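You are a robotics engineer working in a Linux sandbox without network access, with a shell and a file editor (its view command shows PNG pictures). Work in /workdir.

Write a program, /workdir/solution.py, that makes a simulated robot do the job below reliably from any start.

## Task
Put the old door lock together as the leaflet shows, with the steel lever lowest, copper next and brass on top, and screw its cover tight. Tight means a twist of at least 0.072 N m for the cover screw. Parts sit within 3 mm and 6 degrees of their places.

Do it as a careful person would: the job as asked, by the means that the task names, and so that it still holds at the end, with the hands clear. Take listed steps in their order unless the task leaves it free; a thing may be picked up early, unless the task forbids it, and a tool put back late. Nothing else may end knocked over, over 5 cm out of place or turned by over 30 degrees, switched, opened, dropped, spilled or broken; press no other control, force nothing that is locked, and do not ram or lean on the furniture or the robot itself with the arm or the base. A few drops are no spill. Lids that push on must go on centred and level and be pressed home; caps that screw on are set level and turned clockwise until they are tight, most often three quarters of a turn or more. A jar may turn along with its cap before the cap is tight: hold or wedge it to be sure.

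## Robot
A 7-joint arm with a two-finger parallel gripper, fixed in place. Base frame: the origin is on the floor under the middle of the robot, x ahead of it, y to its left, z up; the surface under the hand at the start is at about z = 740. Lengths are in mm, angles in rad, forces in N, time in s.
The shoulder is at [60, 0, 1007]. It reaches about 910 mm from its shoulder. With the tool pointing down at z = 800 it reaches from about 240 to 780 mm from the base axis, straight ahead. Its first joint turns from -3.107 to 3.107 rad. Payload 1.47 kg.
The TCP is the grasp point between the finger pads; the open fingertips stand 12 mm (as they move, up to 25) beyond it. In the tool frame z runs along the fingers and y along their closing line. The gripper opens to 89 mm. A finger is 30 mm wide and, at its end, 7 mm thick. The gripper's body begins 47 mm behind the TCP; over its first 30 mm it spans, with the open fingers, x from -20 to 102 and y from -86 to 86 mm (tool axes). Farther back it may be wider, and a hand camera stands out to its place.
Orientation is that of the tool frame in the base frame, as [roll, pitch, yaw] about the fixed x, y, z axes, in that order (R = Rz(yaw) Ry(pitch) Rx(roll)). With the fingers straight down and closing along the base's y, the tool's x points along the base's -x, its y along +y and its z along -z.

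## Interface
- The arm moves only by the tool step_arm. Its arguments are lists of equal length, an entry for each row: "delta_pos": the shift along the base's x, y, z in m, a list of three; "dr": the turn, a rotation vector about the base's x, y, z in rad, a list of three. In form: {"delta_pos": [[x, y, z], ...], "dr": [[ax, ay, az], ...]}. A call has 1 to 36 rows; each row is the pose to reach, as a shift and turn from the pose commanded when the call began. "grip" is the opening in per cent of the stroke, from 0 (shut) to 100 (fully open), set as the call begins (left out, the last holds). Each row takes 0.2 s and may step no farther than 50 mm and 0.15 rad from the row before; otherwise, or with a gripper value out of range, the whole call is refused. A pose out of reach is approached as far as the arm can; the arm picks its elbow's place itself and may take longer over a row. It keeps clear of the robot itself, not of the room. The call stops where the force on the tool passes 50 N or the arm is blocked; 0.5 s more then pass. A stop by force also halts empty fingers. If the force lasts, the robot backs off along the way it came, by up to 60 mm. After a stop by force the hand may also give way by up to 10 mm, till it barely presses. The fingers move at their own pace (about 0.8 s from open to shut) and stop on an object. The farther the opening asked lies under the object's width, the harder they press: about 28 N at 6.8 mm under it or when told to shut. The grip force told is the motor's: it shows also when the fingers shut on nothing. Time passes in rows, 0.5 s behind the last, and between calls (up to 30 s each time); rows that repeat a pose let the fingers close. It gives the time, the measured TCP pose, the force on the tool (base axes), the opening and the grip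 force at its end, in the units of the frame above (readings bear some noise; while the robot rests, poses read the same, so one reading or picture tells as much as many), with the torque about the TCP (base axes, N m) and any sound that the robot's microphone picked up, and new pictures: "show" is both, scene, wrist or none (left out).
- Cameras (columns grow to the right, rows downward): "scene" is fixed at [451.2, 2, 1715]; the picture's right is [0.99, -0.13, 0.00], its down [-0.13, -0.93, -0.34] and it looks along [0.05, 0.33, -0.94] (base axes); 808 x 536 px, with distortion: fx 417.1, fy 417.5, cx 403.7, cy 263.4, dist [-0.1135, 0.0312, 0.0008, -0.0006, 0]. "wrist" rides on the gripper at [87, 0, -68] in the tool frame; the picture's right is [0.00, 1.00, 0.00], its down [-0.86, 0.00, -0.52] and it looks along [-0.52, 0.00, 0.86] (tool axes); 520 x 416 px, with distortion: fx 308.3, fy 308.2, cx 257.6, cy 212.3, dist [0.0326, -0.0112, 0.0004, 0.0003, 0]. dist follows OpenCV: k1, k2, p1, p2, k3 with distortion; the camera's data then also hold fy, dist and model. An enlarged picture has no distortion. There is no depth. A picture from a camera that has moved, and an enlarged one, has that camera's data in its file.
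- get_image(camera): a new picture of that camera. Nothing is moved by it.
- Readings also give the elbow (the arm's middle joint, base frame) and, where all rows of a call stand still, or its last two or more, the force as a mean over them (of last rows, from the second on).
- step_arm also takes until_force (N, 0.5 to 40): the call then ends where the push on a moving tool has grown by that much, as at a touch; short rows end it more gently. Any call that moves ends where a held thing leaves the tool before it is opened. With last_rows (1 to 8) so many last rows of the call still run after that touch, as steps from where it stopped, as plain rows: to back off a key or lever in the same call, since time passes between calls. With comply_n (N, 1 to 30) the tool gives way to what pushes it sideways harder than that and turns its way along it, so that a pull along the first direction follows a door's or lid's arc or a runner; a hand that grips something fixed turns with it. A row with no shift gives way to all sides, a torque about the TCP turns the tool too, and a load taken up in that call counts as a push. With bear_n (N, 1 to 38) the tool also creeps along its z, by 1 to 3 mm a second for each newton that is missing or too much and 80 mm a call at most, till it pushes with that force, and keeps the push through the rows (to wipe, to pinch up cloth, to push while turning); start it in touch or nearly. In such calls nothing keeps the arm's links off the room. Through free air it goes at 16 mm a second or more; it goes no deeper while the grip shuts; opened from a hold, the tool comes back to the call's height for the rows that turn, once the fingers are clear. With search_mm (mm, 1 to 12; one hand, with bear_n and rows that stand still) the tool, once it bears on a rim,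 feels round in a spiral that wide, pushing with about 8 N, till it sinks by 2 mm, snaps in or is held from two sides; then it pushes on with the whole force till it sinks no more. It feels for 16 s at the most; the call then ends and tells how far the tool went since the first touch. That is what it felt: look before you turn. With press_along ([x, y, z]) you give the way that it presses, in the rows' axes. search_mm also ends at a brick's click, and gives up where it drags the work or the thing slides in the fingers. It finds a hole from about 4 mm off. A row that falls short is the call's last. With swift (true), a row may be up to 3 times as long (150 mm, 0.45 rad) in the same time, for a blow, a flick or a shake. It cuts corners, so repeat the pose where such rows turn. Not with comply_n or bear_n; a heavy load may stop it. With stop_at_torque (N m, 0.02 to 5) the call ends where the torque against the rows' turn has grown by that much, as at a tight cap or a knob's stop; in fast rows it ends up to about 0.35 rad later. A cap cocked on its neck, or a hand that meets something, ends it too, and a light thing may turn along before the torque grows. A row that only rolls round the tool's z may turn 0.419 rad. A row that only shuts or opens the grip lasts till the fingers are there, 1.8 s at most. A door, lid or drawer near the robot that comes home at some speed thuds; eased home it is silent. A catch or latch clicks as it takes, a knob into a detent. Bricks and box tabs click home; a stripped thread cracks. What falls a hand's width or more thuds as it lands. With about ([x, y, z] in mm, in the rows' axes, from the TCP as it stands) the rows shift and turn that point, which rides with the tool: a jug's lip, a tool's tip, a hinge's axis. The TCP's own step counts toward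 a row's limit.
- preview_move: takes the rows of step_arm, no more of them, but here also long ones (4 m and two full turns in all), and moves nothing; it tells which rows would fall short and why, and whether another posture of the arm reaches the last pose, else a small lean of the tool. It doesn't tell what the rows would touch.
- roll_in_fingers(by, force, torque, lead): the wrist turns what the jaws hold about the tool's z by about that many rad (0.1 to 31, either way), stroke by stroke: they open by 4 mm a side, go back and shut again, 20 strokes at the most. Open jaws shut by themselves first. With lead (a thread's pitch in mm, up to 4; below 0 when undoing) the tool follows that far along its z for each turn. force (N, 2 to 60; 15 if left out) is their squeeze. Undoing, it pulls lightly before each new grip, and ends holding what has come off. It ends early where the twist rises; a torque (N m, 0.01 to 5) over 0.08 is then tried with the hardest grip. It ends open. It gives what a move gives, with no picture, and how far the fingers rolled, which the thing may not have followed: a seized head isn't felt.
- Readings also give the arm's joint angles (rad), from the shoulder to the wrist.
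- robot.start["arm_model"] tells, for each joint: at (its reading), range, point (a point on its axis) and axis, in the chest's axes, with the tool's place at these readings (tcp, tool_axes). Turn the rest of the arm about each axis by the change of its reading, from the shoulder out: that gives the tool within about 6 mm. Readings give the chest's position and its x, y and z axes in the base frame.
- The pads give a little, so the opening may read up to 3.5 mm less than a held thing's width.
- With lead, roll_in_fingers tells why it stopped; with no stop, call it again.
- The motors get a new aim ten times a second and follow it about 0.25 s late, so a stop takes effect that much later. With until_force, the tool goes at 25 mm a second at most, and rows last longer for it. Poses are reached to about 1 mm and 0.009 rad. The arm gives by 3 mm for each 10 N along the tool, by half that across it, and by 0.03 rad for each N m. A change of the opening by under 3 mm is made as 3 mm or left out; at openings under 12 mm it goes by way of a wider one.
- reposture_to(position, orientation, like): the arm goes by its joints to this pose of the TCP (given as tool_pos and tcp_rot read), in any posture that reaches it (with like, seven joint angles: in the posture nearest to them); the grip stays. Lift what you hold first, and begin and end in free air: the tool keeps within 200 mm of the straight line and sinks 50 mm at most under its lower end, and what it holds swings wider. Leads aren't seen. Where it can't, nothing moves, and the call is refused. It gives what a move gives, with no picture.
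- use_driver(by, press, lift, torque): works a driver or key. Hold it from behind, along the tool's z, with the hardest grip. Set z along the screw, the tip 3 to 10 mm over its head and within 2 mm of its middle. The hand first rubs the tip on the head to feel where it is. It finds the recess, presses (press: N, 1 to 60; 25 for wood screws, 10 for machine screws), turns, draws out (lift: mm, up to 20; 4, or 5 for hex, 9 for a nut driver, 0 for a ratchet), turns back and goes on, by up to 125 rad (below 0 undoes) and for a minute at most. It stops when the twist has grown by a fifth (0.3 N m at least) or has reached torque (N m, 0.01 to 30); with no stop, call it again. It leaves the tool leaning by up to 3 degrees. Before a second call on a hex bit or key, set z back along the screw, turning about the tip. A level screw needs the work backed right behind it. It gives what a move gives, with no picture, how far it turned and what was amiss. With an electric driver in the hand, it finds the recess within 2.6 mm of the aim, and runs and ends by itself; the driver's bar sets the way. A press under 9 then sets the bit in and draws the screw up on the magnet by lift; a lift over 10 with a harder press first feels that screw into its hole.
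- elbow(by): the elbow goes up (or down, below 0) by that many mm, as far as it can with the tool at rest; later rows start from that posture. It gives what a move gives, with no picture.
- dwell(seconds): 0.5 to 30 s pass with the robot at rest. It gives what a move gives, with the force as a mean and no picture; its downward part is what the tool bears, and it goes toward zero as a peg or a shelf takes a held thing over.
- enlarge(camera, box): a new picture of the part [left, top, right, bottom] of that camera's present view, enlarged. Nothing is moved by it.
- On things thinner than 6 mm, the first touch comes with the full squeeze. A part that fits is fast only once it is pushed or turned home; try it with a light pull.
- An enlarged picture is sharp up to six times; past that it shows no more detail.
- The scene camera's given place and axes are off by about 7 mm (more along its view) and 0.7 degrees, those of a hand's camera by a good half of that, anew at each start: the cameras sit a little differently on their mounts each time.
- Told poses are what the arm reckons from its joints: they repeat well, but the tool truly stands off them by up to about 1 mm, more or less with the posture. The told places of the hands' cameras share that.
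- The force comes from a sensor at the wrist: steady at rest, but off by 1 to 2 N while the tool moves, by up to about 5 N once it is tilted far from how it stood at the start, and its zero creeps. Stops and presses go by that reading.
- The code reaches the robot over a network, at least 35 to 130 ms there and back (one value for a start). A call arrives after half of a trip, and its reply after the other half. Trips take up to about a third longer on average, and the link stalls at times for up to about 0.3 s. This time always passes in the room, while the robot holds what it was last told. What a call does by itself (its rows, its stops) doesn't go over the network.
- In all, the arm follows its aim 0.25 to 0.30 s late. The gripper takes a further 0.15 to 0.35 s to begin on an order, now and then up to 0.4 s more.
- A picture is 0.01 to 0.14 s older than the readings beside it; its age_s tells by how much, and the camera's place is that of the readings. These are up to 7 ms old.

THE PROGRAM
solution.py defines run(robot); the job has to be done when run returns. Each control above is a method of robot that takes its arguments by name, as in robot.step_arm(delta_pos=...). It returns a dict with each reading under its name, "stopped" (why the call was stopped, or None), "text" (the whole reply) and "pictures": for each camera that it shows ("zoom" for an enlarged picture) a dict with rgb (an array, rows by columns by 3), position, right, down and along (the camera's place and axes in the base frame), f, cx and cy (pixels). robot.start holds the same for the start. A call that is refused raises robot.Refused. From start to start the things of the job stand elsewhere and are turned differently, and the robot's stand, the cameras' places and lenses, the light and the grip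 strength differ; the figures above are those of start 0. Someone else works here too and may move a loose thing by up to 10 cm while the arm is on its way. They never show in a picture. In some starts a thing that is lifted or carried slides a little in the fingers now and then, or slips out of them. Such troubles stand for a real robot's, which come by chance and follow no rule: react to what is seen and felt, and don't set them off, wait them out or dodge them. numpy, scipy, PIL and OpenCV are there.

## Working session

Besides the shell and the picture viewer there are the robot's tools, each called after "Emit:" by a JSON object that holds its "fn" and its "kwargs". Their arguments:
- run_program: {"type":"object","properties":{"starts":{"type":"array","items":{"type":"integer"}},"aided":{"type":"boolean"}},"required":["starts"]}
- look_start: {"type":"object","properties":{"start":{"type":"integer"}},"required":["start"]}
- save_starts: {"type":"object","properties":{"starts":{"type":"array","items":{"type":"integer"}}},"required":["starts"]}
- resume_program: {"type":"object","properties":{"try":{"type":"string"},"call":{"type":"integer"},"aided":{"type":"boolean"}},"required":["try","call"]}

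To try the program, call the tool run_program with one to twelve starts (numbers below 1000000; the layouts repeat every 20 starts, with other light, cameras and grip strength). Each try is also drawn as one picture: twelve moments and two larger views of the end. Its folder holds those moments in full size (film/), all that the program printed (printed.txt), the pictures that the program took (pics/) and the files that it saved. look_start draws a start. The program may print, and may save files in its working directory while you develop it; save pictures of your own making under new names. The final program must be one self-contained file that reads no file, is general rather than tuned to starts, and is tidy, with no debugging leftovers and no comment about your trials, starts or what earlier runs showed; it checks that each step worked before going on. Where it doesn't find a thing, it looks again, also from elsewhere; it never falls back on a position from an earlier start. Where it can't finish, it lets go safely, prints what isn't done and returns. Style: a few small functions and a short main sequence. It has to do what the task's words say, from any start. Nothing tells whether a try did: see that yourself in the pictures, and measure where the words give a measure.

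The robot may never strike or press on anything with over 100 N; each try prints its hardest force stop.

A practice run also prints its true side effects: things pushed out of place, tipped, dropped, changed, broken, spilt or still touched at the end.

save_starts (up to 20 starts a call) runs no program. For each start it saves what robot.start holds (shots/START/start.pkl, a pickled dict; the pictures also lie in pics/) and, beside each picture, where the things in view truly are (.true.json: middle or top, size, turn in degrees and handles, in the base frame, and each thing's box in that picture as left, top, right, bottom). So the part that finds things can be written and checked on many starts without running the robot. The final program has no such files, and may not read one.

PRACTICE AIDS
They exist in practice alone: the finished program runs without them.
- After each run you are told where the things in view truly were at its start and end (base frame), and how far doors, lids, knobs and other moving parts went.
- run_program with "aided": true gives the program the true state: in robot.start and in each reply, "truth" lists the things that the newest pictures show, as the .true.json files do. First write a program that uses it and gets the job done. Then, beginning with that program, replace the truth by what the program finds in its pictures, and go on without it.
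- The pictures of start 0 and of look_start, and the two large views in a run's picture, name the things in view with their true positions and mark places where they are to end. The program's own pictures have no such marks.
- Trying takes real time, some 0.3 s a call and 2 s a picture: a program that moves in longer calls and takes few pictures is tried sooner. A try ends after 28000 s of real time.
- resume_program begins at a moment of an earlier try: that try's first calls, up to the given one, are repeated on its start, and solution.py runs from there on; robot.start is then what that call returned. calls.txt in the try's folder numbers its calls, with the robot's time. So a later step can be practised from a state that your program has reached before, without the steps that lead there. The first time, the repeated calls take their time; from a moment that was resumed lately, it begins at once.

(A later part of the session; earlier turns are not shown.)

Emit:
{"fn": "run_program", "kwargs": {"starts": [0,17,19,3,8,11], "aided": true}}

```text
start 0: the program ran to its end; ended at 2423 s after 1047 calls; force stops 0; side effects: none; picture: runs/020_start0/film.png
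truly, at the start (base frame, mm): latch bolt middle [450.0, 659.0, 747.0], turned -43.0 degrees; dead bolt middle [300.0, 596.0, 748.0], turned -42.0 degrees; spindle hub middle [585.0, 406.0, 750.0], turned -23.0 degrees; steel lever middle [219.0, 481.0, 755.0], turned -45.0 degrees; copper lever middle [258.0, 520.0, 755.0], turned -45.0 degrees; brass lever middle [179.0, 441.0, 755.0], turned -45.0 degrees; lock cover middle [526.0, 131.0, 748.0], turned -48.0 degrees; knob rose middle [656.0, 323.0, 744.0], turned -17.0 degrees; door knob middle [668.0, 194.0, 781.0], turned -45.0 degrees; door key middle [612.0, 251.0, 777.0], turned -45.0 degrees; cover screw middle [566.0, 297.0, 766.0], turned -45.0 degrees; cross screwdriver middle [319.0, 300.0, 755.0], turned 136.0 degrees
truly, at the end (base frame, mm): latch bolt middle [416.0, 432.0, 768.0], turned -46.0 degrees; dead bolt middle [403.0, 382.0, 769.0], turned -45.0 degrees; spindle hub middle [541.0, 393.0, 752.0], turned -144.0 degrees; brass lever middle [337.0, 391.0, 779.0], turned -61.0 degrees; lock cover middle [428.0, 378.0, 787.0], turned -45.0 degrees; knob rose middle [472.0, 377.0, 786.0], turned -1.0 degrees; door knob middle [668.0, 194.0, 781.0], turned -45.0 degrees; door key middle [612.0, 251.0, 777.0], turned -45.0 degrees; cover screw middle [566.0, 297.0, 766.0], turned -45.0 degrees; cross screwdriver middle [318.0, 301.0, 755.0], turned 136.0 degrees; leaflet middle [723.0, 519.0, 873.0], turned -41.0 degrees
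DROP hub share 0.13 at [ 84. 122.  34.]
Mishap with the hub: released
Mishap with the hub: it was not found
Mishap with the hub: it was not found
Mishap with the hub: it was not found
Mishap with the hub: it was not found
Mishap with the hub: it was not found
Mishap with the hub: it was not found
Mishap with the hub: it was not found
Not done:
DROP latch bolt share 0.16 at [-182.  214.   52.]
Mishap with the latch bolt: released
Mishap with the latch bolt: the fingers did not shut on it
Mishap with the latch bolt: the fingers did not shut on it
Mishap with the latch bolt: the fingers did not shut on it
DROP steel lever share 0.51 at [-110.  -46.   30.]
Mishap with the steel lever: released
DROP copper lever share 0.19 at [-193.  -18.   34.]
Mishap with the copper lever: released
DROP brass lever share 0.72 at [-73. -55.  28.]
Mishap with the brass lever: released
Mishap with the brass lever: the fingers did not shut on it
Mishap with the brass lever: the fingers did not shut on it
Mishap with the brass lever: the fingers did not shut on it
Mishap with the brass lever: the fingers did not shut on it
Mishap with the brass lever: the fingers did not shut on it
Mishap with the brass lever: the fingers did not shut on it
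Mishap with the brass lever: the fingers did not shut on it
Not done:
DROP cover share 0.50 at [136. -59.  43.]
Mishap with the cover: released
DROP screwdriver share 0.14 at [ -20. -132.   44.]
Mishap with the screwdriver: released
The lock is put together; its screw held 1.00 N m.

start 17: the program ran to its end; ended at 2228 s after 928 calls; force stops 0; side effects: none; picture: runs/020_start17/film.png
truly, at the start (base frame, mm): latch bolt middle [402.0, 679.0, 747.0], turned -68.0 degrees; dead bolt middle [290.0, 592.0, 748.0], turned -30.0 degrees; spindle hub middle [660.0, 352.0, 750.0], turned -26.0 degrees; steel lever middle [238.0, 483.0, 753.0], turned -43.0 degrees; copper lever middle [260.0, 536.0, 755.0], turned -45.0 degrees; brass lever middle [177.0, 455.0, 753.0], turned -44.0 degrees; lock cover middle [520.0, 174.0, 748.0], turned -54.0 degrees; knob rose middle [711.0, 274.0, 744.0], turned -35.0 degrees; door knob middle [668.0, 194.0, 781.0], turned -45.0 degrees; door key middle [612.0, 251.0, 777.0], turned -45.0 degrees; cover screw middle [566.0, 297.0, 766.0], turned -45.0 degrees
truly, at the end (base frame, mm): latch bolt middle [445.0, 633.0, 750.0], turned -77.0 degrees; dead bolt middle [402.0, 382.0, 769.0], turned -45.0 degrees; spindle hub middle [471.0, 377.0, 771.0], turned 135.0 degrees; lock cover middle [428.0, 379.0, 785.0], turned -45.0 degrees; knob rose middle [472.0, 377.0, 785.0], turned -110.0 degrees; door key middle [612.0, 251.0, 777.0], turned -45.0 degrees; cover screw middle [566.0, 297.0, 766.0], turned -45.0 degrees; cross screwdriver middle [313.0, 327.0, 755.0], turned 126.0 degrees; leaflet middle [664.0, 544.0, 873.0], turned -46.0 degrees
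DROP hub share 0.66 at [86. 74. 34.]
Mishap with the hub: released
DROP dead bolt share 0.51 at [-163.   27.   33.]
Mishap with the dead bolt: released
Mishap with the dead bolt: it does not go in
Mishap with the dead bolt: stopped in row 8: the held thing left the tool; the commanded p
Mishap with the latch bolt: stopped in row 5: the held thing left the tool; the commanded 
Mishap with the latch bolt: the fingers did not shut on it
Mishap with the latch bolt: the fingers did not shut on it
DROP latch bolt share 0.24 at [-173.  190.   33.]
Mishap with the latch bolt: released
Mishap with the latch bolt: it was not found
Mishap with the latch bolt: it was not found
Mishap with the latch bolt: it was not found
Mishap with the latch bolt: it was not found
Not done:
DROP brass lever share 0.49 at [-128.  -76.   30.]
Mishap with the brass lever: released
Mishap with the brass lever: something was in the way of the fingers
Mishap with the brass lever: something was in the way of the fingers
Mishap with the brass lever: something was in the way of the fingers
Mishap with the brass lever: something was in the way of the fingers
DROP cover share 0.33 at [157. -58.  43.]
Mishap with the cover: released
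Mishap with the cover: it was not found
The lock is put together; its screw held 1.00 N m.

start 19: the program ran to its end; ended at 2443 s after 1058 calls; force stops 0; side effects: none; picture: runs/020_start19/film.png
truly, at the start (base frame, mm): latch bolt middle [326.0, 672.0, 747.0], turned -15.0 degrees; dead bolt middle [285.0, 596.0, 748.0], turned -46.0 degrees; spindle hub middle [596.0, 439.0, 750.0], turned -71.0 degrees; steel lever middle [219.0, 481.0, 755.0], turned -45.0 degrees; copper lever middle [258.0, 520.0, 755.0], turned -45.0 degrees; brass lever middle [179.0, 441.0, 755.0], turned -45.0 degrees; lock cover middle [503.0, 155.0, 748.0], turned -46.0 degrees; knob rose middle [672.0, 320.0, 744.0], turned -73.0 degrees; door knob middle [668.0, 194.0, 781.0], turned -45.0 degrees; door key middle [612.0, 251.0, 777.0], turned -45.0 degrees; cover screw middle [566.0, 297.0, 766.0], turned -45.0 degrees; acorn finial middle [21.0, 622.0, 778.0], turned -45.0 degrees; cross screwdriver middle [323.0, 323.0, 755.0], turned 130.0 degrees; acorn finial middle [64.0, 665.0, 778.0], turned -45.0 degrees; end post middle [113.0, 714.0, 820.0], turned -45.0 degrees
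truly, at the end (base frame, mm): latch bolt middle [417.0, 433.0, 768.0], turned -45.0 degrees; dead bolt middle [400.0, 384.0, 769.0], turned -45.0 degrees; spindle hub middle [471.0, 377.0, 771.0], turned -45.0 degrees; steel lever middle [370.0, 382.0, 776.0], turned -52.0 degrees; brass lever middle [299.0, 375.0, 741.0], turned -47.0 degrees; lock cover middle [428.0, 377.0, 787.0], turned -45.0 degrees; knob rose middle [471.0, 376.0, 786.0], turned -59.0 degrees; door knob middle [668.0, 194.0, 781.0], turned -45.0 degrees; door key middle [612.0, 251.0, 777.0], turned -45.0 degrees; cover screw middle [566.0, 297.0, 766.0], turned -45.0 degrees; cross screwdriver middle [323.0, 325.0, 755.0], turned 129.0 degrees; leaflet middle [612.0, 638.0, 873.0], turned -40.0 degrees
DROP hub share 0.55 at [ 59. 108.  34.]
Mishap with the hub: released
DROP dead bolt share 0.11 at [-254.   53.   33.]
Mishap with the dead bolt: released
DROP latch bolt share 0.70 at [-83. 119.  32.]
Mishap with the latch bolt: released
DROP steel lever share 0.79 at [-55. -31.  27.]
Mishap with the steel lever: released
Mishap with the steel lever: the fingers did not shut on it
Mishap with the steel lever: the fingers did not shut on it
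Mishap with the steel lever: the fingers did not shut on it
Mishap with the steel lever: the fingers did not shut on it
Mishap with the steel lever: the fingers did not shut on it
Mishap with the steel lever: the fingers did not shut on it
Mishap with the steel lever: the fingers did not shut on it
Not done:
DROP copper lever share 0.57 at [-110.  -18.   30.]
Mishap with the copper lever: released
Mishap with the copper lever: it is not seen in its place
Mishap with the brass lever: stopped in row 9: the held thing left the tool; the commanded
Mishap with the brass lever: it was not found
Mishap with the brass lever: it was not found
Mishap with the brass lever: it was not found
Mishap with the brass lever: it was not found
Mishap with the brass lever: it was not found
Mishap with the brass lever: it was not found
Mishap with the brass lever: it was not found
Not done:
Mishap with the cover: stopped in row 10: the held thing left the tool; the commanded pose
DROP screwdriver share 0.41 at [ -37. -107.   64.]
Mishap with the screwdriver: released
The lock is put together; its screw held 1.00 N m.

start 3: the program ran to its end; ended at 3086 s after 1326 calls; force stops 0; side effects: none; picture: runs/020_start3/film.png
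truly, at the start (base frame, mm): latch bolt middle [444.0, 657.0, 747.0], turned -38.0 degrees; dead bolt middle [282.0, 625.0, 748.0], turned -41.0 degrees; spindle hub middle [578.0, 401.0, 750.0], turned -62.0 degrees; steel lever middle [219.0, 481.0, 755.0], turned -45.0 degrees; copper lever middle [263.0, 509.0, 755.0], turned -50.0 degrees; brass lever middle [179.0, 441.0, 755.0], turned -45.0 degrees; lock cover middle [548.0, 129.0, 748.0], turned -42.0 degrees; knob rose middle [706.0, 269.0, 744.0], turned -42.0 degrees; door knob middle [668.0, 194.0, 781.0], turned -45.0 degrees; door key middle [612.0, 251.0, 777.0], turned -45.0 degrees; cover screw middle [566.0, 297.0, 766.0], turned -45.0 degrees; cross screwdriver middle [335.0, 298.0, 755.0], turned 127.0 degrees; end post middle [113.0, 714.0, 820.0], turned -45.0 degrees; end post middle [159.0, 760.0, 820.0], turned -45.0 degrees
truly, at the end (base frame, mm): latch bolt middle [489.0, 529.0, 750.0], turned -62.0 degrees; dead bolt middle [402.0, 382.0, 769.0], turned -45.0 degrees; spindle hub middle [472.0, 377.0, 771.0], turned -45.0 degrees; brass lever middle [363.0, 384.0, 778.0], turned -44.0 degrees; lock cover middle [427.0, 378.0, 787.0], turned -45.0 degrees; knob rose middle [471.0, 377.0, 786.0], turned 149.0 degrees; door knob middle [668.0, 194.0, 781.0], turned -45.0 degrees; door key middle [612.0, 251.0, 777.0], turned -45.0 degrees; cover screw middle [566.0, 297.0, 766.0], turned -45.0 degrees; cross screwdriver middle [342.0, 296.0, 752.0], turned 123.0 degrees; leaflet middle [709.0, 475.0, 873.0], turned -44.0 degrees
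DROP hub share 0.17 at [ 91. 123.  35.]
Mishap with the hub: released
DROP latch bolt share 0.71 at [-53. 139.  42.]
Mishap with the latch bolt: released
Mishap with the latch bolt: it was not found
Mishap with the latch bolt: it was not found
Mishap with the latch bolt: it was not found
Mishap with the latch bolt: it was not found
Mishap with the latch bolt: it was not found
Mishap with the latch bolt: it was not found
Mishap with the latch bolt: it was not found
Not done:
DROP steel lever share 0.10 at [-220.  -74.   35.]
Mishap with the steel lever: released
DROP copper lever share 0.87 at [-30. -18.  27.]
Mishap with the copper lever: released
DROP brass lever share 0.77 at [-49. -44.  28.]
Mishap with the brass lever: released
Mishap with the brass lever: it was not found
Mishap with the brass lever: the fingers did not shut on it
Mishap with the brass lever: the fingers did not shut on it
Mishap with the brass lever: it was not found
Mishap with the brass lever: the fingers did not shut on it
Mishap with the brass lever: the fingers did not shut on it
Mishap with the brass lever: it was not found
Not done:
DROP cover share 0.82 at [ 52. -17.  43.]
Mishap with the cover: released
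DROP screwdriver share 0.69 at [ -21. -100.   84.]
Mishap with the screwdriver: released
DROP rose share 0.68 at [130.  65.  51.]
Mishap with the rose: released
The lock is put together; its screw held 1.00 N m.

start 8: the program ran to its end; ended at 1896 s after 749 calls; force stops 0; side effects: none; picture: runs/020_start8/film.png
truly, at the start (base frame, mm): latch bolt middle [363.0, 683.0, 747.0], turned -13.0 degrees; dead bolt middle [284.0, 578.0, 748.0], turned -48.0 degrees; spindle hub middle [557.0, 452.0, 750.0], turned -31.0 degrees; steel lever middle [229.0, 476.0, 755.0], turned -48.0 degrees; copper lever middle [258.0, 520.0, 755.0], turned -45.0 degrees; brass lever middle [179.0, 441.0, 755.0], turned -45.0 degrees; lock cover middle [528.0, 150.0, 748.0], turned -52.0 degrees; knob rose middle [700.0, 274.0, 744.0], turned -32.0 degrees; door knob middle [668.0, 194.0, 781.0], turned -45.0 degrees; door key middle [612.0, 251.0, 777.0], turned -45.0 degrees; cover screw middle [566.0, 297.0, 766.0], turned -45.0 degrees; cross screwdriver middle [304.0, 317.0, 755.0], turned 118.0 degrees
truly, at the end (base frame, mm): latch bolt middle [417.0, 432.0, 768.0], turned -45.0 degrees; dead bolt middle [401.0, 381.0, 769.0], turned -45.0 degrees; spindle hub middle [471.0, 377.0, 771.0], turned -45.0 degrees; steel lever middle [415.0, 366.0, 765.0], turned -45.0 degrees; copper lever middle [369.0, 411.0, 778.0], turned -45.0 degrees; lock cover middle [428.0, 377.0, 787.0], turned -45.0 degrees; knob rose middle [700.0, 274.0, 744.0], turned -32.0 degrees; door knob middle [668.0, 194.0, 781.0], turned -45.0 degrees; door key middle [612.0, 251.0, 777.0], turned -45.0 degrees; cover screw middle [566.0, 297.0, 766.0], turned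 -45.0 degrees; cross screwdriver middle [302.0, 315.0, 756.0], turned 120.0 degrees; leaflet middle [710.0, 550.0, 873.0], turned -54.0 degrees
Mishap with the dead bolt: stopped in row 6: the held thing left the tool; the commanded p
Mishap with the dead bolt: something was in the way of the fingers
Mishap with the dead bolt: something was in the way of the fingers
Mishap with the dead bolt: the fingers did not shut on it
Mishap with the dead bolt: the fingers did not shut on it
Mishap with the dead bolt: the fingers did not shut on it
Mishap with the dead bolt: it was no longer where it had been seen
DROP latch bolt share 0.25 at [-204.  156.   32.]
Mishap with the latch bolt: released
DROP steel lever share 0.53 at [-104.  -44.   29.]
Mishap with the steel lever: released
DROP copper lever share 0.76 at [-55. -18.  26.]
Mishap with the copper lever: released
Mishap with the copper lever: the fingers did not shut on it
Mishap with the copper lever: the fingers did not shut on it
Mishap with the copper lever: the fingers did not shut on it
Mishap with the copper lever: the fingers did not shut on it
Mishap with the copper lever: the fingers did not shut on it
Mishap with the copper lever: the fingers did not shut on it
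Mishap with the copper lever: the fingers did not shut on it
Not done:
DROP brass lever share 0.82 at [-48. -44.  27.]
Mishap with the brass lever: released
Mishap with the cover: it was no longer where it had been seen
DROP cover share 0.87 at [ 51. -20.  42.]
Mishap with the cover: released
DROP screwdriver share 0.59 at [ -48. -114.   78.]
Mishap with the screwdriver: released
Mishap with the screwdriver: the arm fell short
Mishap with the rose: the arm fell short
Mishap with the rose: the arm fell short
Mishap with the rose: the arm fell short
Mishap with the rose: the arm fell short
Mishap with the rose: the arm fell short
Mishap with the rose: the arm fell short
Mishap with the rose: the arm fell short
Mishap with the rose: the arm fell short
Not done:
The lock is put together; its screw held 1.00 N m.

start 11: the program ran to its end; ended at 3369 s after 1452 calls; force stops 0; side effects: none; picture: runs/020_start11/film.png
truly, at the start (base frame, mm): latch bolt middle [430.0, 572.0, 747.0], turned -36.0 degrees; dead bolt middle [308.0, 570.0, 748.0], turned -39.0 degrees; spindle hub middle [647.0, 306.0, 750.0], turned -52.0 degrees; steel lever middle [219.0, 481.0, 755.0], turned -45.0 degrees; copper lever middle [258.0, 520.0, 755.0], turned -45.0 degrees; brass lever middle [179.0, 441.0, 755.0], turned -45.0 degrees; lock cover middle [541.0, 153.0, 748.0], turned -45.0 degrees; knob rose middle [742.0, 300.0, 744.0], turned -43.0 degrees; door knob middle [668.0, 194.0, 781.0], turned -45.0 degrees; door key middle [612.0, 251.0, 777.0], turned -45.0 degrees; cover screw middle [566.0, 297.0, 766.0], turned -45.0 degrees; cross screwdriver middle [272.0, 285.0, 755.0], turned 134.0 degrees; leaflet middle [620.0, 598.0, 873.0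], turned -49.0 degrees
truly, at the end (base frame, mm): latch bolt middle [452.0, 591.0, 750.0], turned -9.0 degrees; dead bolt middle [383.0, 472.0, 760.0], turned -49.0 degrees; spindle hub middle [471.0, 377.0, 771.0], turned -45.0 degrees; brass lever middle [293.0, 408.0, 741.0], turned -123.0 degrees; lock cover middle [428.0, 379.0, 785.0], turned -45.0 degrees; knob rose middle [471.0, 378.0, 785.0], turned -29.0 degrees; door knob middle [668.0, 194.0, 781.0], turned -45.0 degrees; door key middle [612.0, 251.0, 777.0], turned -45.0 degrees; cover screw middle [566.0, 297.0, 766.0], turned -45.0 degrees; leaflet middle [620.0, 598.0, 873.0], turned -49.0 degrees; cross screwdriver middle [273.0, 287.0, 755.0], turned 134.0 degrees
DROP hub share 0.23 at [182.  93.  34.]
Mishap with the hub: released
DROP dead bolt share 0.61 at [-120.   17.   33.]
Mishap with the dead bolt: released
Mishap with the dead bolt: the fingers did not shut on it
Mishap with the dead bolt: the fingers did not shut on it
Mishap with the dead bolt: the fingers did not shut on it
Mishap with the dead bolt: the fingers did not shut on it
Mishap with the dead bolt: the fingers did not shut on it
Mishap with the dead bolt: the fingers did not shut on it
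Mishap with the dead bolt: the fingers did not shut on it
Not done:
DROP latch bolt share 0.71 at [-81.  73.  42.]
Mishap with the latch bolt: released
Mishap with the latch bolt: it was not found
Mishap with the latch bolt: it was not found
Mishap with the latch bolt: it was not found
Mishap with the latch bolt: it was not found
Mishap with the latch bolt: it was not found
Mishap with the latch bolt: it was not found
Mishap with the latch bolt: it was not found
Not done:
DROP steel lever share 0.28 at [-165.  -60.   33.]
Mishap with the steel lever: released
DROP copper lever share 0.93 at [-27. -17.  27.]
Mishap with the copper lever: released
Mishap with the copper lever: something was in the way of the fingers
Mishap with the copper lever: something was in the way of the fingers
Mishap with the copper lever: the fingers did not shut on it
Mishap with the copper lever: the fingers did not shut on it
Mishap with the copper lever: something was in the way of the fingers
Mishap with the copper lever: the fingers did not shut on it
Mishap with the copper lever: something was in the way of the fingers
Not done:
DROP brass lever share 0.46 at [-122.  -81.   30.]
Mishap with the brass lever: released
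Mishap with the brass lever: the fingers did not shut on it
Mishap with the brass lever: the fingers did not shut on it
Mishap with the brass lever: the fingers did not shut on it
Mishap with the brass lever: the fingers did not shut on it
Mishap with the brass lever: something was in the way of the fingers
Mishap with the brass lever: something was in the way of the fingers
Mishap with the brass lever: something was in the way of the fingers
Not done:
DROP cover share 0.16 at [239. -81.  42.]
Mishap with the cover: released
DROP screwdriver share 0.33 at [ -45. -168.   55.]
Mishap with the screwdriver: released
The lock is put together; its screw held 1.00 N m.
```

```bash
cd /workdir; cat > dev/brief.sh <<'E'
#!/bin/bash
# brief.sh RUN 'from-regex' lines
awk "/$2/{f=1} f" /workdir/runs/$1/debug.txt | grep -v -E '^      \[|guess|    match|    colour|^  over|== pick|   check|STOP' | sed -e 's/ F \[.*\] w/ w/' -e 's/array//g' -e 's/np.float64//g' -e 's/  */ /g' | cut -c1-200 | head -${3:-40}
E
chmod +x dev/brief.sh; for s in 0 17 19 3 8 11; do echo "== $s"; grep -E 'DROP|left the tool|inspected' runs/020_start$s/debug.txt | grep -v STOP | awk '/DROP|Mishap/{print substr($0,1,60); n=0; next} n++<1' | sed -e 's/array//g' -e 's/  */ /g' | cut -c1-190; done
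```

```text
== 0
DROP hub share 0.13 at [ 84. 122. 34.]
DROP latch bolt share 0.16 at [-182. 214. 52.]
 inspected latch bolt (([467.4, 685.7, 748.5]), 'z axis', ([ 0., -0., 1.]), -76, 'log', 1100) [([468.0, 685.0, 747.0], -76.0, 'tilt', 0, [740.0, 755.0])]
DROP steel lever share 0.51 at [-110. -46. 30.]
 inspected steel lever (([305.4, 431.5, 752.4]), 'z axis', ([-0.17, 0.19, 0.97]), -49, 'log', 1336) [([305.0, 432.0, 752.0], -49.0, 'tilt', 15, [740.0, 764.0])]
DROP copper lever share 0.19 at [-193. -18. 34.]
 inspected copper lever (([277.6, 502. , 756.2]), 'z axis', ([-0.14, 0.13, 0.98]), -45, 'log', 1406) [([278.0, 502.0, 755.0], -45.0, 'tilt', 11, [746.0, 764.0])]
DROP brass lever share 0.72 at [-73. -55. 28.]
 inspected brass lever (([337.1, 390.9, 779. ]), 'z axis', ([-0.01, -0.01, 1. ]), -45, 'log', 1482) [([337.0, 391.0, 778.0], -45.0, 'tilt', 0, [777.0, 780.0])]
DROP cover share 0.50 at [136. -59. 43.]
 inspected cover (([490.4, 237.5, 767. ]), 'z axis', ([ 0.16, -0.19, 0.97]), -50, 'log', 1882) [([491.0, 237.0, 767.0], -50.0, 'tilt', 15, [740.0, 794.0])]
DROP screwdriver share 0.14 at [ -20. -132. 44.]
 inspected screwdriver (([317.3, 297.3, 752.3]), 'z axis', ([-0.03, 0.03, 1. ]), -44, 'log', 1952) [([317.0, 297.0, 755.0], 137.0, 'tilt', 0, [740.0, 771.0])]
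== 17
DROP hub share 0.66 at [86. 74. 34.]
 inspected hub (([542.7, 367.7, 768.5]), 'z axis', ([-0.01, -0. , 1. ]), 74, 'log', 176) [([542.0, 368.0, 768.0], 75.0, 'tilt', 0, [758.0, 777.0])]
DROP dead bolt share 0.51 at [-163. 27. 33.]
 inspected dead bolt (([351.9, 533.4, 754.1]), 'z axis', ([-0.12, 0.04, 0.99]), -46, 'log', 363) [([351.0, 534.0, 748.0], -46.0, 'tilt', 179, [739.0, 756.0])]
Mishap with the dead bolt: stopped in row 8: the held thing 
 inspected dead bolt (([348.9, 512.4, 748.1]), 'z axis', ([ 0., -0., 1.]), -87, 'log', 530) [([348.0, 513.0, 748.0], -86.0, 'tilt', 0, [740.0, 755.0])]
Mishap with the latch bolt: stopped in row 5: the held thing
 inspected latch bolt (([405.8, 679.8, 747.3]), 'z axis', ([ 0., -0., 1.]), -73, 'log', 595) [([405.0, 680.0, 747.0], -72.0, 'tilt', 0, [740.0, 755.0])]
DROP latch bolt share 0.24 at [-173. 190. 33.]
DROP brass lever share 0.49 at [-128. -76. 30.]
 inspected brass lever (([281.3, 411.2, 741.9]), 'z axis', ([-0., 0., 1.]), -69, 'log', 1200) [([280.0, 412.0, 741.0], -69.0, 'tilt', 0, [740.0, 743.0])]
DROP cover share 0.33 at [157. -58. 43.]
 inspected cover (([498.1, 226.6, 758.3]), 'z axis', ([ 0.08, -0.11, 0.99]), -51, 'log', 1514) [([498.0, 227.0, 758.0], -51.0, 'tilt', 8, [740.0, 776.0])]
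== 19
DROP hub share 0.55 at [ 59. 108. 34.]
 inspected hub (([545.1, 412.8, 750.1]), 'z axis', ([0., 0., 1.]), 120, 'log', 173) [([546.0, 414.0, 750.0], -61.0, 'tilt', 0, [740.0, 759.0])]
DROP dead bolt share 0.11 at [-254. 53. 33.]
 inspected dead bolt (([285. , 590.1, 747.6]), 'z axis', ([0., 0., 1.]), -43, 'log', 243) [([285.0, 592.0, 748.0], -43.0, 'tilt', 0, [740.0, 755.0])]
DROP latch bolt share 0.70 at [-83. 119. 32.]
 inspected latch bolt (([455.6, 524.3, 747.4]), 'z axis', ([ 0., -0., 1.]), -40, 'log', 313) [([456.0, 525.0, 747.0], -40.0, 'tilt', 0, [740.0, 755.0])]
DROP steel lever share 0.79 at [-55. -31. 27.]
 inspected steel lever (([367.1, 387.7, 776.1]), 'z axis', ([ 0.03, -0.31, 0.95]), -53, 'log', 386) [([367.0, 389.0, 775.0], -53.0, 'tilt', 19, [761.0, 790.0])]
DROP copper lever share 0.57 at [-110. -18. 30.]
 inspected copper lever (([330.1, 446.3, 761. ]), 'z axis', ([-0.34, 0.29, 0.89]), -24, 'log', 771) [([330.0, 448.0, 760.0], -24.0, 'tilt', 27, [740.0, 780.0])]
Mishap with the brass lever: stopped in row 9: the held thin
Mishap with the cover: stopped in row 10: the held thing lef
 inspected cover (([474.6, 268.4, 773.8]), 'z axis', ([ 0.24, -0.26, 0.93]), -48, 'log', 1775) [([475.0, 269.0, 774.0], -49.0, 'tilt', 21, [740.0, 808.0])]
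DROP screwdriver share 0.41 at [ -37. -107. 64.]
 inspected screwdriver (([321.8, 324.8, 752.8]), 'z axis', ([-0.03, 0.04, 1. ]), -50, 'log', 1849) [([321.0, 326.0, 755.0], 131.0, 'tilt', 0, [740.0, 771.0])]
== 3
DROP hub share 0.17 at [ 91. 123. 35.]
 inspected hub (([579.7, 400.9, 750.8]), 'z axis', ([-0., -0., 1.]), 119, 'log', 218) [([579.0, 401.0, 750.0], -61.0, 'tilt', 0, [740.0, 759.0])]
DROP latch bolt share 0.71 at [-53. 139. 42.]
 inspected latch bolt None [([489.0, 529.0, 750.0], -62.0, 'tilt', 90, [738.0, 762.0])]
DROP steel lever share 0.10 at [-220. -74. 35.]
 inspected steel lever (([216.6, 478.1, 757. ]), 'z axis', ([0., 0., 1.]), -54, 'log', 1046) [([215.0, 479.0, 755.0], -54.0, 'tilt', 0, [754.0, 757.0])]
DROP copper lever share 0.87 at [-30. -18. 27.]
 inspected copper lever (([394.8, 386.4, 778.5]), 'z axis', ([-0. , 0.01, 1. ]), -45, 'log', 1116) [([393.0, 387.0, 778.0], -45.0, 'tilt', 1, [775.0, 780.0])]
DROP brass lever share 0.77 at [-49. -44. 28.]
 inspected brass lever (([364.2, 383.7, 778.7]), 'z axis', ([0.39, 0.06, 0.92]), -48, 'log', 1436) [([363.0, 384.0, 778.0], -48.0, 'tilt', 24, [762.0, 793.0])]
DROP cover share 0.82 at [ 52. -17. 43.]
 inspected cover (([452.8, 330.1, 790.6]), 'z axis', ([0.01, 0.03, 1. ]), -44, 'log', 2256) [([452.0, 330.0, 790.0], -44.0, 'tilt', 2, [779.0, 801.0])]
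DROP screwdriver share 0.69 at [ -21. -100. 84.]
 inspected screwdriver (([306.5, 301.9, 754.3]), 'z axis', ([-0.01, 0.04, 1. ]), -72, 'log', 2413) [([309.0, 303.0, 752.0], 104.0, 'tilt', 101, [726.0, 779.0])]
DROP rose share 0.68 at [130. 65. 51.]
 inspected rose (([570. , 383.8, 748. ]), 'z axis', ([0., 0., 1.]), -105, 'log', 2528) [([569.0, 383.0, 744.0], 90.0, 'tilt', 180, [740.0, 749.0])]
== 8
Mishap with the dead bolt: stopped in row 6: the held thing 
 inspected dead bolt (([319.1, 531.2, 750.2]), 'z axis', ([-0., 0., 1.]), -39, 'log', 205) [([318.0, 530.0, 748.0], -39.0, 'tilt', 0, [740.0, 755.0])]
DROP latch bolt share 0.25 at [-204. 156. 32.]
 inspected latch bolt (([385.5, 623.6, 750. ]), 'z axis', ([-0., 0., 1.]), -14, 'log', 589) [([385.0, 622.0, 747.0], -14.0, 'tilt', 0, [740.0, 755.0])]
DROP steel lever share 0.53 at [-104. -44. 29.]
 inspected steel lever (([309.5, 431.6, 753.9]), 'z axis', ([-0.19, 0.19, 0.96]), -46, 'log', 659) [([308.0, 432.0, 752.0], -46.0, 'tilt', 15, [740.0, 764.0])]
DROP copper lever share 0.76 at [-55. -18. 26.]
 inspected copper lever (([377.7, 405.6, 778.9]), 'z axis', ([-0.01, 0.02, 1. ]), -45, 'log', 729) [([376.0, 405.0, 777.0], -46.0, 'tilt', 1, [775.0, 779.0])]
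DROP brass lever share 0.82 at [-48. -44. 27.]
 inspected brass lever (([363.4, 383.9, 779.3]), 'z axis', ([-0.04, -0.02, 1. ]), -45, 'log', 1093) [([363.0, 384.0, 779.0], -45.0, 'tilt', 4, [777.0, 782.0])]
DROP cover share 0.87 at [ 51. -20. 42.]
 inspected cover (([450.9, 329. , 789.4]), 'z axis', ([0.01, 0.03, 1. ]), -46, 'log', 1219) [([450.0, 329.0, 790.0], -47.0, 'tilt', 2, [779.0, 801.0])]
DROP screwdriver share 0.59 at [ -48. -114. 78.]
 inspected screwdriver (([247.5, 312.4, 752.8]), 'z axis', ([0. , 0.05, 1. ]), -94, 'log', 1289) [([245.0, 313.0, 756.0], 88.0, 'tilt', 43, [730.0, 781.0])]
== 11
DROP hub share 0.23 at [182. 93. 34.]
 inspected hub (([621.8, 314.2, 750.8]), 'z axis', ([-0., 0., 1.]), 129, 'log', 182) [([622.0, 316.0, 750.0], -51.0, 'tilt', 0, [740.0, 759.0])]
DROP dead bolt share 0.61 at [-120. 17. 33.]
 inspected dead bolt (([376.7, 468.4, 773.7]), 'z axis', ([-0.42, -0.21, 0.88]), -48, 'log', 375) [([382.0, 472.0, 761.0], -49.0, 'tilt', 152, [739.0, 784.0])]
DROP latch bolt share 0.71 at [-81. 73. 42.]
 inspected latch bolt None [([452.0, 591.0, 750.0], -9.0, 'tilt', 91, [738.0, 762.0])]
DROP steel lever share 0.28 at [-165. -60. 33.]
 inspected steel lever (([266.1, 454.6, 752.5]), 'z axis', ([ 0.18, -0.18, 0.97]), -38, 'log', 2239) [([266.0, 456.0, 752.0], -38.0, 'tilt', 15, [740.0, 764.0])]
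DROP copper lever share 0.93 at [-27. -17. 27.]
 inspected copper lever (([397.6, 384.6, 767.1]), 'z axis', ([0.04, 0.08, 1. ]), -48, 'log', 2309) [([398.0, 386.0, 765.0], -48.0, 'tilt', 0, [764.0, 767.0])]
DROP brass lever share 0.46 at [-122. -81. 30.]
 inspected brass lever (([290.6, 405.2, 742. ]), 'z axis', ([-0., 0., 1.]), -106, 'log', 2673) [([291.0, 407.0, 741.0], -106.0, 'tilt', 0, [740.0, 743.0])]
DROP cover share 0.16 at [239. -81. 42.]
 inspected cover (([540.1, 150.6, 748.3]), 'z axis', ([-0., 0., 1.]), -45, 'log', 3037) [([540.0, 152.0, 748.0], -45.0, 'tilt', 0, [740.0, 756.0])]
DROP screwdriver share 0.33 at [ -45. -168. 55.]
 inspected screwdriver (([273.1, 290.5, 752.4]), 'z axis', ([-0.03, 0.03, 1. ]), -42, 'log', 3107) [([273.0, 292.0, 755.0], 138.0, 'tilt', 0, [740.0, 771.0])]
```

```bash
cd /workdir; echo ---0 latch; dev/brief.sh 020_start0 'DROP latch' 34; echo ---0 brass; dev/brief.sh 020_start0 'DROP brass' 22;  echo ---8 dead; dev/brief.sh 020_start8 'Mishap with the dead bolt' 48
```

```text
---0 latch
DROP latch bolt share 0.16 at [-182. 214. 52.]
Mishap with the latch bolt: released
 found latch bolt (([467., 686., 748.]), -76) [([468.0, 685.0, 747.0], -76.0, 'tilt', 0, [740.0, 755.0])]
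 inspected latch bolt (([467.4, 685.7, 748.5]), 'z axis', ([ 0., -0., 1.]), -76, 'log', 1100) [([468.0, 685.0, 747.0], -76.0, 'tilt', 0, [740.0, 755.0])]
 plan (-20, 0, 1) lean [26.77 9.34 -0. ] roll 49 play 9 clash [0, 0, 0]
 lowered -0.34 [-0.01 0.89] t 1304.3 w 26.4
 shut 0.0
Mishap with the latch bolt: the fingers did not shut on it
 found latch bolt (([480., 690., 748.]), -80) [([480.0, 690.0, 747.0], -80.0, 'tilt', 0, [740.0, 755.0])]
 inspected latch bolt (([480. , 690.2, 748.1]), 'z axis', ([ 0., -0., 1.]), -80, 'log', 1151) [([480.0, 690.0, 747.0], -80.0, 'tilt', 0, [740.0, 755.0])]
 plan (-20, 0, 1) lean [26.08 18.66 -0. ] roll 48 play 9 clash [0, 0, 0]
 lowered -0.09 [ 0.34 -0.52] t 1354.4 w 26.9
 shut 0.0
Mishap with the latch bolt: the fingers did not shut on it
 found latch bolt (([491., 694., 748.]), -85) [([491.0, 693.0, 747.0], -85.0, 'tilt', 0, [740.0, 755.0])]
 inspected latch bolt (([491.1, 693.7, 748.5]), 'z axis', ([ 0., -0., 1.]), -85, 'log', 1202) [([491.0, 693.0, 747.0], -85.0, 'tilt', 0, [740.0, 755.0])]
 plan (-20, 0, 1) lean [26.08 18.66 -0. ] roll 44 play 9 clash [0, 0, 0]
 lowered -0.17 [0.44 0.2 ] t 1402.5 w 26.9
 shut 0.0
Mishap with the latch bolt: the fingers did not shut on it
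 found latch bolt (([503., 696., 748.]), -89) [([503.0, 696.0, 747.0], -89.0, 'tilt', 0, [740.0, 755.0])]
 inspected latch bolt (([502.7, 696.7, 747.8]), 'z axis', ([ 0., -0., 1.]), -89, 'log', 1253) [([503.0, 696.0, 747.0], -89.0, 'tilt', 0, [740.0, 755.0])]
 plan (-20, 0, 1) lean [16.63 27.42 -0. ] roll 40 play 9 clash [0, 0, 0]
 lowered -0.05 [-0.48 0.25] t 1456.8 w 27.1
 shut 19.2
 held [0.17 1.31 0.24] [-0.07 0. -0.12] t 1460.6 w 19.2
== put latch bolt 1460.6
 held [-0.01 0.45 0.16] [0.11 0.05 0.02] t 1469.6 w 19.2
 lowered 1.69 [0.39 1.45] t 1482.2 w 19.2
 plan (11, 0, 2) lean [ 0. -0. 0.] roll 94 play 9 clash [0, 0, 0]
 lowered -0.08 [0.9 0.14] t 1499.6 w 14.9
 shut 6.0
 held [-0.06 0.27 0.37] [ 0.1 -0.27 0.12] t 1503.4 w 6.0
== put latch bolt 1503.4
---0 brass
DROP brass lever share 0.72 at [-73. -55. 28.]
Mishap with the brass lever: released
 found brass lever (([337., 391., 779.]), -45) [([337.0, 391.0, 778.0], -45.0, 'tilt', 0, [777.0, 780.0])]
 inspected brass lever (([337.1, 390.9, 779. ]), 'z axis', ([-0.01, -0.01, 1. ]), -45, 'log', 1482) [([337.0, 391.0, 778.0], -45.0, 'tilt', 0, [777.0, 780.0])]
 plan (-62, 0, 0) lean [ 0. -9. 0.] roll 82 play 9 clash [0, 0, 0]
 lowered 0.54 [-1.08 -0.09] t 1788.0 w 32.4
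 shut 0.0
Mishap with the brass lever: the fingers did not shut on it
 found brass lever (([337., 391., 779.]), -44) [([337.0, 391.0, 778.0], -44.0, 'tilt', 0, [777.0, 780.0])]
 inspected brass lever (([337.3, 390.6, 778.8]), 'z axis', ([-0.01, -0.01, 1. ]), -44, 'log', 1539) [([337.0, 391.0, 778.0], -44.0, 'tilt', 0, [777.0, 780.0])]
 plan (-62, 0, 0) lean [ 0. -9. 0.] roll 83 play 9 clash [0, 0, 0]
 lowered -0.05 [-0.78 -0.08] t 1840.0 w 33.1
 shut 0.0
Mishap with the brass lever: the fingers did not shut on it
 found brass lever (([339., 392., 779.]), -52) [([339.0, 392.0, 778.0], -52.0, 'tilt', 0, [777.0, 780.0])]
 inspected brass lever (([339. , 391.4, 779.1]), 'z axis', ([-0.01, -0.01, 1. ]), -52, 'log', 1596) [([339.0, 392.0, 778.0], -52.0, 'tilt', 0, [777.0, 780.0])]
 plan (-62, 0, 0) lean [ 0. -9. 0.] roll 75 play 9 clash [0, 0, 0]
 lowered -0.53 [0.33 0.4 ] t 1901.1 w 32.9
 shut 0.0
Mishap with the brass lever: the fingers did not shut on it
 found brass lever (([338., 389., 779.]), -44) [([338.0, 389.0, 778.0], -44.0, 'tilt', 0, [777.0, 780.0])]
 inspected brass lever (([338.3, 389.2, 779.2]), 'z axis', ([-0.01, -0.01, 1. ]), -44, 'log', 1653) [([338.0, 389.0, 778.0], -44.0, 'tilt', 0, [777.0, 780.0])]
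---8 dead
Mishap with the dead bolt: stopped in row 6: the held thing left the tool; the commanded pose is now the measured one
 found dead bolt (([319., 531., 750.]), -39) [([318.0, 530.0, 748.0], -39.0, 'tilt', 0, [740.0, 755.0])]
 inspected dead bolt (([319.1, 531.2, 750.2]), 'z axis', ([-0., 0., 1.]), -39, 'log', 205) [([318.0, 530.0, 748.0], -39.0, 'tilt', 0, [740.0, 755.0])]
 plan (3, 0, -1) lean [ 0. -0. 0.] roll 82 play 9 clash [0, 0, 0]
 lowered 5.89 [-0.26 -0.51] t 268.6 w 29.6
Mishap with the dead bolt: something was in the way of the fingers
 found dead bolt (([319., 531., 750.]), -39) [([318.0, 530.0, 748.0], -39.0, 'tilt', 0, [740.0, 755.0])]
 inspected dead bolt (([318.9, 531.3, 750.2]), 'z axis', ([0., 0., 1.]), -39, 'log', 256) [([318.0, 530.0, 748.0], -39.0, 'tilt', 0, [740.0, 755.0])]
 plan (3, 0, -1) lean [-0. 0. 0.] roll -98 play 9 clash [0, 0, 0]
 lowered 5.20 [ 0.27 -0. ] t 324.3 w 28.7
Mishap with the dead bolt: something was in the way of the fingers
 found dead bolt (([319., 531., 751.]), -39) [([318.0, 530.0, 748.0], -39.0, 'tilt', 0, [740.0, 755.0])]
 inspected dead bolt (([319.1, 531.2, 750.3]), 'z axis', ([-0., 0., 1.]), -39, 'log', 307) [([318.0, 530.0, 748.0], -39.0, 'tilt', 0, [740.0, 755.0])]
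 plan (-45, 0, 1) lean [-17.85 9.15 0. ] roll 77 play 9 clash [0, 0, 0]
 lowered -0.15 [ 0.08 -0.05] t 379.1 w 34.9
 shut 0.0
Mishap with the dead bolt: the fingers did not shut on it
 found dead bolt (([311., 521., 750.]), -46) [([311.0, 520.0, 748.0], -46.0, 'tilt', 0, [740.0, 755.0])]
 inspected dead bolt (([311.6, 521.3, 750.3]), 'z axis', ([-0., 0., 1.]), -46, 'log', 358) [([311.0, 520.0, 748.0], -46.0, 'tilt', 0, [740.0, 755.0])]
 plan (-45, 0, 1) lean [-26.77 9.34 0. ] roll 69 play 9 clash [0, 0, 1]
 lowered 0.49 [ 0.45 -0.18] t 445.9 w 34.3
 shut 0.0
Mishap with the dead bolt: the fingers did not shut on it
 found dead bolt (([316., 517., 763.]), -49) [([310.0, 519.0, 748.0], -48.0, 'tilt', 0, [740.0, 755.0])]
 inspected dead bolt (([311.1, 520.1, 750.3]), 'z axis', ([-0., 0., 1.]), -48, 'log', 409) [([310.0, 519.0, 748.0], -48.0, 'tilt', 0, [740.0, 755.0])]
 plan (-45, 0, 1) lean [-26.77 9.34 0. ] roll 68 play 9 clash [0, 0, 2]
 lowered -0.30 [0.76 0.42] t 504.1 w 34.9
 shut 0.0
Mishap with the dead bolt: the fingers did not shut on it
 found dead bolt (([315., 522., 763.]), -49) [([312.0, 522.0, 748.0], -49.0, 'tilt', 0, [740.0, 755.0])]
 inspected dead bolt (([312.5, 523.7, 750.1]), 'z axis', ([-0., 0., 1.]), -49, 'log', 460) [([312.0, 522.0, 748.0], -49.0, 'tilt', 0, [740.0, 755.0])]
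 plan (-45, 0, 1) lean [-26.77 9.34 0. ] roll 67 play 9 clash [0, 0, 0]
Mishap with the dead bolt: it was no longer where it had been seen
 found dead bolt (([372., 577., 749.]), -91) [([371.0, 576.0, 748.0], -92.0, 'tilt', 0, [740.0, 755.0])]
 inspected dead bolt (([371.6, 577.5, 750.1]), 'z axis', ([-0., 0., 1.]), -91, 'log', 519) [([371.0, 576.0, 748.0], -92.0, 'tilt', 0, [740.0, 755.0])]
 plan (3, 0, -1) lean [ 0. -0. 0.] roll 32 play 9 clash [0, 0, 0]
 lowered 0.50 [-0.2 -0.18] t 628.0 w 28.7
 shut 20.1
 held [0.11 0.05 0.12] [-0.04 0. 0.16] t 632.1 w 20.1
== put dead bolt 632.1
 held [-0.6 0.05 -0.09] [0.07 0.01 0.07] t 637.2 w 20.1
 lowered 0.17 [-0.62 -0.45] t 651.4 w 20.1
 plan (-20, 0, 1) lean [ 9. -0. 0.] roll 104 play 9 clash [0, 0, 0]
 lowered -0.94 [-0.26 0.01] t 667.6 w 25.7
 shut 18.9
 free place [ -0. 110. -21.]
 held [ 0.82 0.5 -0.24] [-0.8 -0.22 -0.05] t 671.9 w 18.9
== put latch bolt 671.9
```

```bash
cd /workdir; grep calibrated runs/020*/debug.txt | cut -c1-150; F='grep -E plan|lowered|shut|Not'; for a in "17 DROP.brass 40" "11 DROP.brass 44" "11 DROP.copper 44" "19 DROP.steel 24" "8 DROP.copper 20" "3 DROP.brass 24"; do set -- $a; echo "--- $1 $2"; dev/brief.sh 020_start$1 "$2" $3 | grep -E 'plan|lowered|shut [0-9]' | tr '\n' ' ' | sed -e 's/ plan/\nplan/g' | cut -c1-170; echo; done; echo; dev/brief.sh 020_start8 'DROP screwdriver' 40
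```

```text
runs/020_start0/debug.txt:calibrated [427.48 378.5  761.02] -45.02 [ 7.49  4.35 -4.49] [ 0.3   0.19 -0.05]
runs/020_start11/debug.txt:calibrated [427.52 377.03 761.22] -44.85 [-2.62  1.02  3.7 ] [0.14 0.12 0.11]
runs/020_start17/debug.txt:calibrated [428.62 377.95 761.11] -45.41 [ 3.51 -1.34 -1.88] [ 0.29 -0.15 -0.15]
runs/020_start19/debug.txt:calibrated [427.42 377.29 760.86] -44.85 [ 2.17  0.02 -5.78] [0.07 0.19 0.07]
runs/020_start3/debug.txt:calibrated [428.68 378.61 761.43] -44.94 [ 3.28 -1.72  1.97] [-0.03 -0.24 -0.19]
runs/020_start8/debug.txt:calibrated [428.9  379.72 763.08] -44.96 [2.35 1.08 3.04] [-0.02 -0.17 -0.18]
--- 17 DROP.brass

plan (-62, 0, 0) lean [ 0. -0. 0.] roll 53 play 9 clash [0, 0, 0]  lowered 4.17 [ 0.59 -0.34] t 1623.8 w 33.2 
plan (-62, 0, 0) lean [ 0. -18. 0.] roll 52 play 9 clash [0, 0, 0]  lowered 4.87 [-2.13 0.15] t 1674.7 w 32.9 
plan (-62, 0, 0) lean [-0. 0. 0.] roll -127 play 9 clash [0, 0, 0]  lowered 5.54 [0.99 0.09] t 1730.1 w 33.2 
plan (-62, 0, 0) lean [ -0. -18. 0.] roll -128 play 9 clash [0, 0, 0]  lowered 5.17 [ 1.49 -0.12] t 1783.5 w 33.2 
plan (-62, 0, 0) lean [ 0. 18. -0.] roll 53 play 9 clash [0, 0, 68]  lowered 0.20 [-0.18 0.12] t 1841.3 w 33.2  shut 24.1  lowered 0.04 [-0.09 -0.82] t 1861.0 w 24.1 
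plan (-25, -2.0, -1.5) lean [ 0. -0. 0.] roll 68 play 9 clash [0, 0, 0]  lowered 0.33 [ 0.15 -0.14] t 1875.7 w 36.4  shut 28.0  lowered 0.57 [0.4 0.27] t 1896.3 w 28.0 
plan (0, -4.5, 5) lean [ 0. -0. 0.] roll 107 play 9 clash [0, 0, 0]  lowered 0.51 [-0.04 0.02] t 1912.3 w 16.1 

--- 11 DROP.brass

plan (-62, 0, 0) lean [ 0. -0. 0.] roll 19 play 9 clash [0, 0, 3]  lowered 0.10 [-0.7 0.3] t 2797.1 w 32.8  shut 0.0 
plan (-62, 0, 0) lean [ 0. -0. 0.] roll 19 play 9 clash [0, 0, 3]  lowered -0.00 [-0.38 -0.26] t 2844.4 w 33.3  shut 0.0 
plan (-62, 0, 0) lean [ 0. -9. 0.] roll 11 play 5 clash [0, 2, 13]  lowered -0.46 [ 0.69 -0.14] t 2892.2 w 28.8  shut 0.0 
plan (-62, 0, 0) lean [ 0. -27. 0.] roll 9 play 5 clash [0, 7, 39]  lowered -0.56 [0.11 0.42] t 2944.4 w 28.8  shut 0.0 
plan (-62, 0, 0) lean [ 0. -0. 0.] roll 3 play 5 clash [5, 7, 27]  lowered 9.06 [0.71 0.55] t 2990.7 w 28.8 
plan (-62, 0, 0) lean [ 0. -18. 0.] roll 3 play 9 clash [6, 10, 38]  lowered 5.26 [-1.11 -0.83] t 3033.9 w 33.3 
plan (-62, 0, 0) lean [ 0. 18. -0.] roll 3 play 5 clash [6, 11, 40]  lowered 5.16 [ 1.65 -0.65] t 3075.9 w 29.1 
plan (0, -4.5, 5) lean [ 0. -0. 0.] roll 120 play 9 clash [0, 0, 0]  lowered -0.20 [-0.25 0.36] t 3092.7 w 16.3 

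--- 11 DROP.copper

plan (-62, 0, 0) lean [ 0. -0. 0.] roll 84 play 9 clash [19, 64, 318]  lowered 11.53 [-0.46 1.32] t 2414.3 w 32.3 
plan (-62, 0, 0) lean [-0. 0. 0.] roll -96 play 9 clash [21, 65, 316]  lowered 13.13 [ 0.2 -1.75] t 2467.5 w 27.5 
plan (-62, 0, 0) lean [ 0. 18. -0.] roll 85 play 5 clash [21, 62, 320]  lowered 2.98 [1.69 0.19] t 2515.9 w 28.5  shut 0.0 
plan (-62, 0, 0) lean [ 0. 18. -0.] roll 85 play 5 clash [19, 60, 307]  lowered 3.25 [ 1.5 -0.08] t 2569.2 w 29.1  shut 0.0 
plan (-62, 0, 0) lean [ 0. -9. 0.] roll 84 play 9 clash [27, 55, 298]  lowered 11.58 [-1.73 1.26] t 2621.9 w 33.3 
plan (-62, 0, 0) lean [ 0. 18. -0.] roll 85 play 5 clash [18, 55, 305]  lowered 3.38 [1.47 0.26] t 2670.8 w 28.5  shut 0.0 
plan (-62, 0, 0) lean [ 0. 18. -0.] roll 86 play 5 clash [17, 51, 302]  lowered 3.85 [1.75 0.54] t 2720.2 w 29.1 
plan (-25, -2.0, -1.5) lean [ 0. -0. 0.] roll 68 play 9 clash [0, 0, 0]  lowered -0.72 [0.75 0.23] t 2734.0 w 37.1  shut 28.0 

--- 19 DROP.steel

plan (-62, 0, 0) lean [ 0. -18. 0.] roll 74 play 9 clash [0, 0, 0]  lowered -0.09 [-0.2 0.29] t 530.4 w 33.6  shut 0.0 
plan (-62, 0, 0) lean [ 0. -18. 0.] roll 75 play 9 clash [0, 0, 0]  lowered 0.12 [-0.65 0.37] t 582.8 w 33.1  shut 0.0 
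plan (-62, 0, 0) lean [ 0. -18. 0.] roll 75 play 9 clash [0, 0, 0]  lowered -0.38 [-0.23 -0.12] t 640.1 w 32.9  shut 0.0 
plan (-62, 0, 0) lean [ 0. -18. 0.] roll 75 play 9 clash [0, 0, 0]  lowered -0.09 [-0.05 -0.49] t 694.4 w 32.9 

--- 8 DROP.copper

plan (-62, 0, 0) lean [ 0. -27. 0.] roll 83 play 9 clash [0, 0, 0]  lowered 0.45 [0.05 0.37] t 975.3 w 32.8  shut 0.0 
plan (-62, 0, 0) lean [ 0. -27. 0.] roll 83 play 9 clash [0, 0, 0]  lowered -0.04 [0.12 0.18] t 1035.5 w 33.2  shut 0.0 
plan (-62, 0, 0) lean [ 0. -27. 0.] roll 83 play 9 clash [0, 0, 0]  lowered 0.41 [0.55 0.84] t 1094.0 w 33.7  shut 0.0 

--- 3 DROP.brass

plan (-62, 0, 0) lean [ 0. -18. 0.] roll 88 play 9 clash [0, 0, 2]  lowered 0.61 [-0.37 0.51] t 1719.4 w 32.8  shut 0.0 
plan (-62, 0, 0) lean [ 0. -18. 0.] roll 88 play 9 clash [0, 0, 2]  lowered -0.27 [ 0.04 -0.17] t 1876.7 w 32.8  shut 0.0 
plan (-62, 0, 0) lean [ 0. -18. 0.] roll 88 play 9 clash [0, 0, 2]  lowered 0.37 [-0.23 -0.45] t 2164.3 w 33.3  shut 0.0 


DROP screwdriver share 0.59 at [ -48. -114. 78.]
Mishap with the screwdriver: released
 found screwdriver (([247., 311., 750.]), -94) [([245.0, 313.0, 756.0], 88.0, 'tilt', 43, [730.0, 781.0])]
 inspected screwdriver (([247.5, 312.4, 752.8]), 'z axis', ([0. , 0.05, 1. ]), -94, 'log', 1289) [([245.0, 313.0, 756.0], 88.0, 'tilt', 43, [730.0, 781.0])]
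 plan (148, 0, -13) lean [ 0. 60. -0.] roll 40 play 9 clash [0, 0, 0]
 lowered 0.40 [0.96 0.19] t 1746.5 w 41.1
 shut 33.7
 held [-0.38 0.19 0.22] [ 0.09 -0.79 -0.18] t 1750.6 w 33.7
Mishap with the screwdriver: the arm fell short
== put screwdriver 1759.1
 held [-0.29 0.4 -0.24] [-0.06 -0.32 0.04] t 1764.0 w 33.7
 lowered -0.96 [-0.96 -0.02] t 1777.6 w 33.7
 plan (148, 0, -13) lean [ 0. 60. -0.] roll 80 play 9 clash [0, 0, 0]
 lowered -0.21 [-0.21 0.5 ] t 1793.9 w 38.8
 shut 33.7
 held [0.11 1.32 0.15] [ 0.12 -0.35 -0.29] t 1797.9 w 33.7
== put screwdriver 1806.7
 held [-0.38 -0.16 0.21] [-0.02 -0.85 0.04] t 1813.5 w 33.7
 lowered 0.02 [ 0.32 -0.27] t 1828.0 w 33.7
 plan (0, 6, -1) lean [-0. -0. 0.] roll -14 play 9 clash [0, 0, 0]
Mishap with the rose: the arm fell short
 plan (0, 6, -1) lean [-0. -0. 0.] roll -14 play 9 clash [0, 0, 0]
Mishap with the rose: the arm fell short
 plan (0, 6, -1) lean [-0. -0. 0.] roll -14 play 9 clash [0, 0, 0]
Mishap with the rose: the arm fell short
 plan (0, 6, -1) lean [-0. -0. 0.] roll -14 play 9 clash [0, 0, 0]
Mishap with the rose: the arm fell short
 plan (0, 6, -1) lean [-0. -0. 0.] roll -14 play 9 clash [0, 0, 0]
Mishap with the rose: the arm fell short
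 plan (0, 6, -1) lean [-0. -0. 0.] roll -14 play 9 clash [0, 0, 0]
Mishap with the rose: the arm fell short
 plan (0, 6, -1) lean [-0. -0. 0.] roll -14 play 9 clash [0, 0, 0]
Mishap with the rose: the arm fell short
 plan (0, 6, -1) lean [-0. -0. 0.] roll -14 play 9 clash [0, 0, 0]
Mishap with the rose: the arm fell short
Not done: the rose could not be handled
The lock is put together; its screw held 1.00 N m.
```

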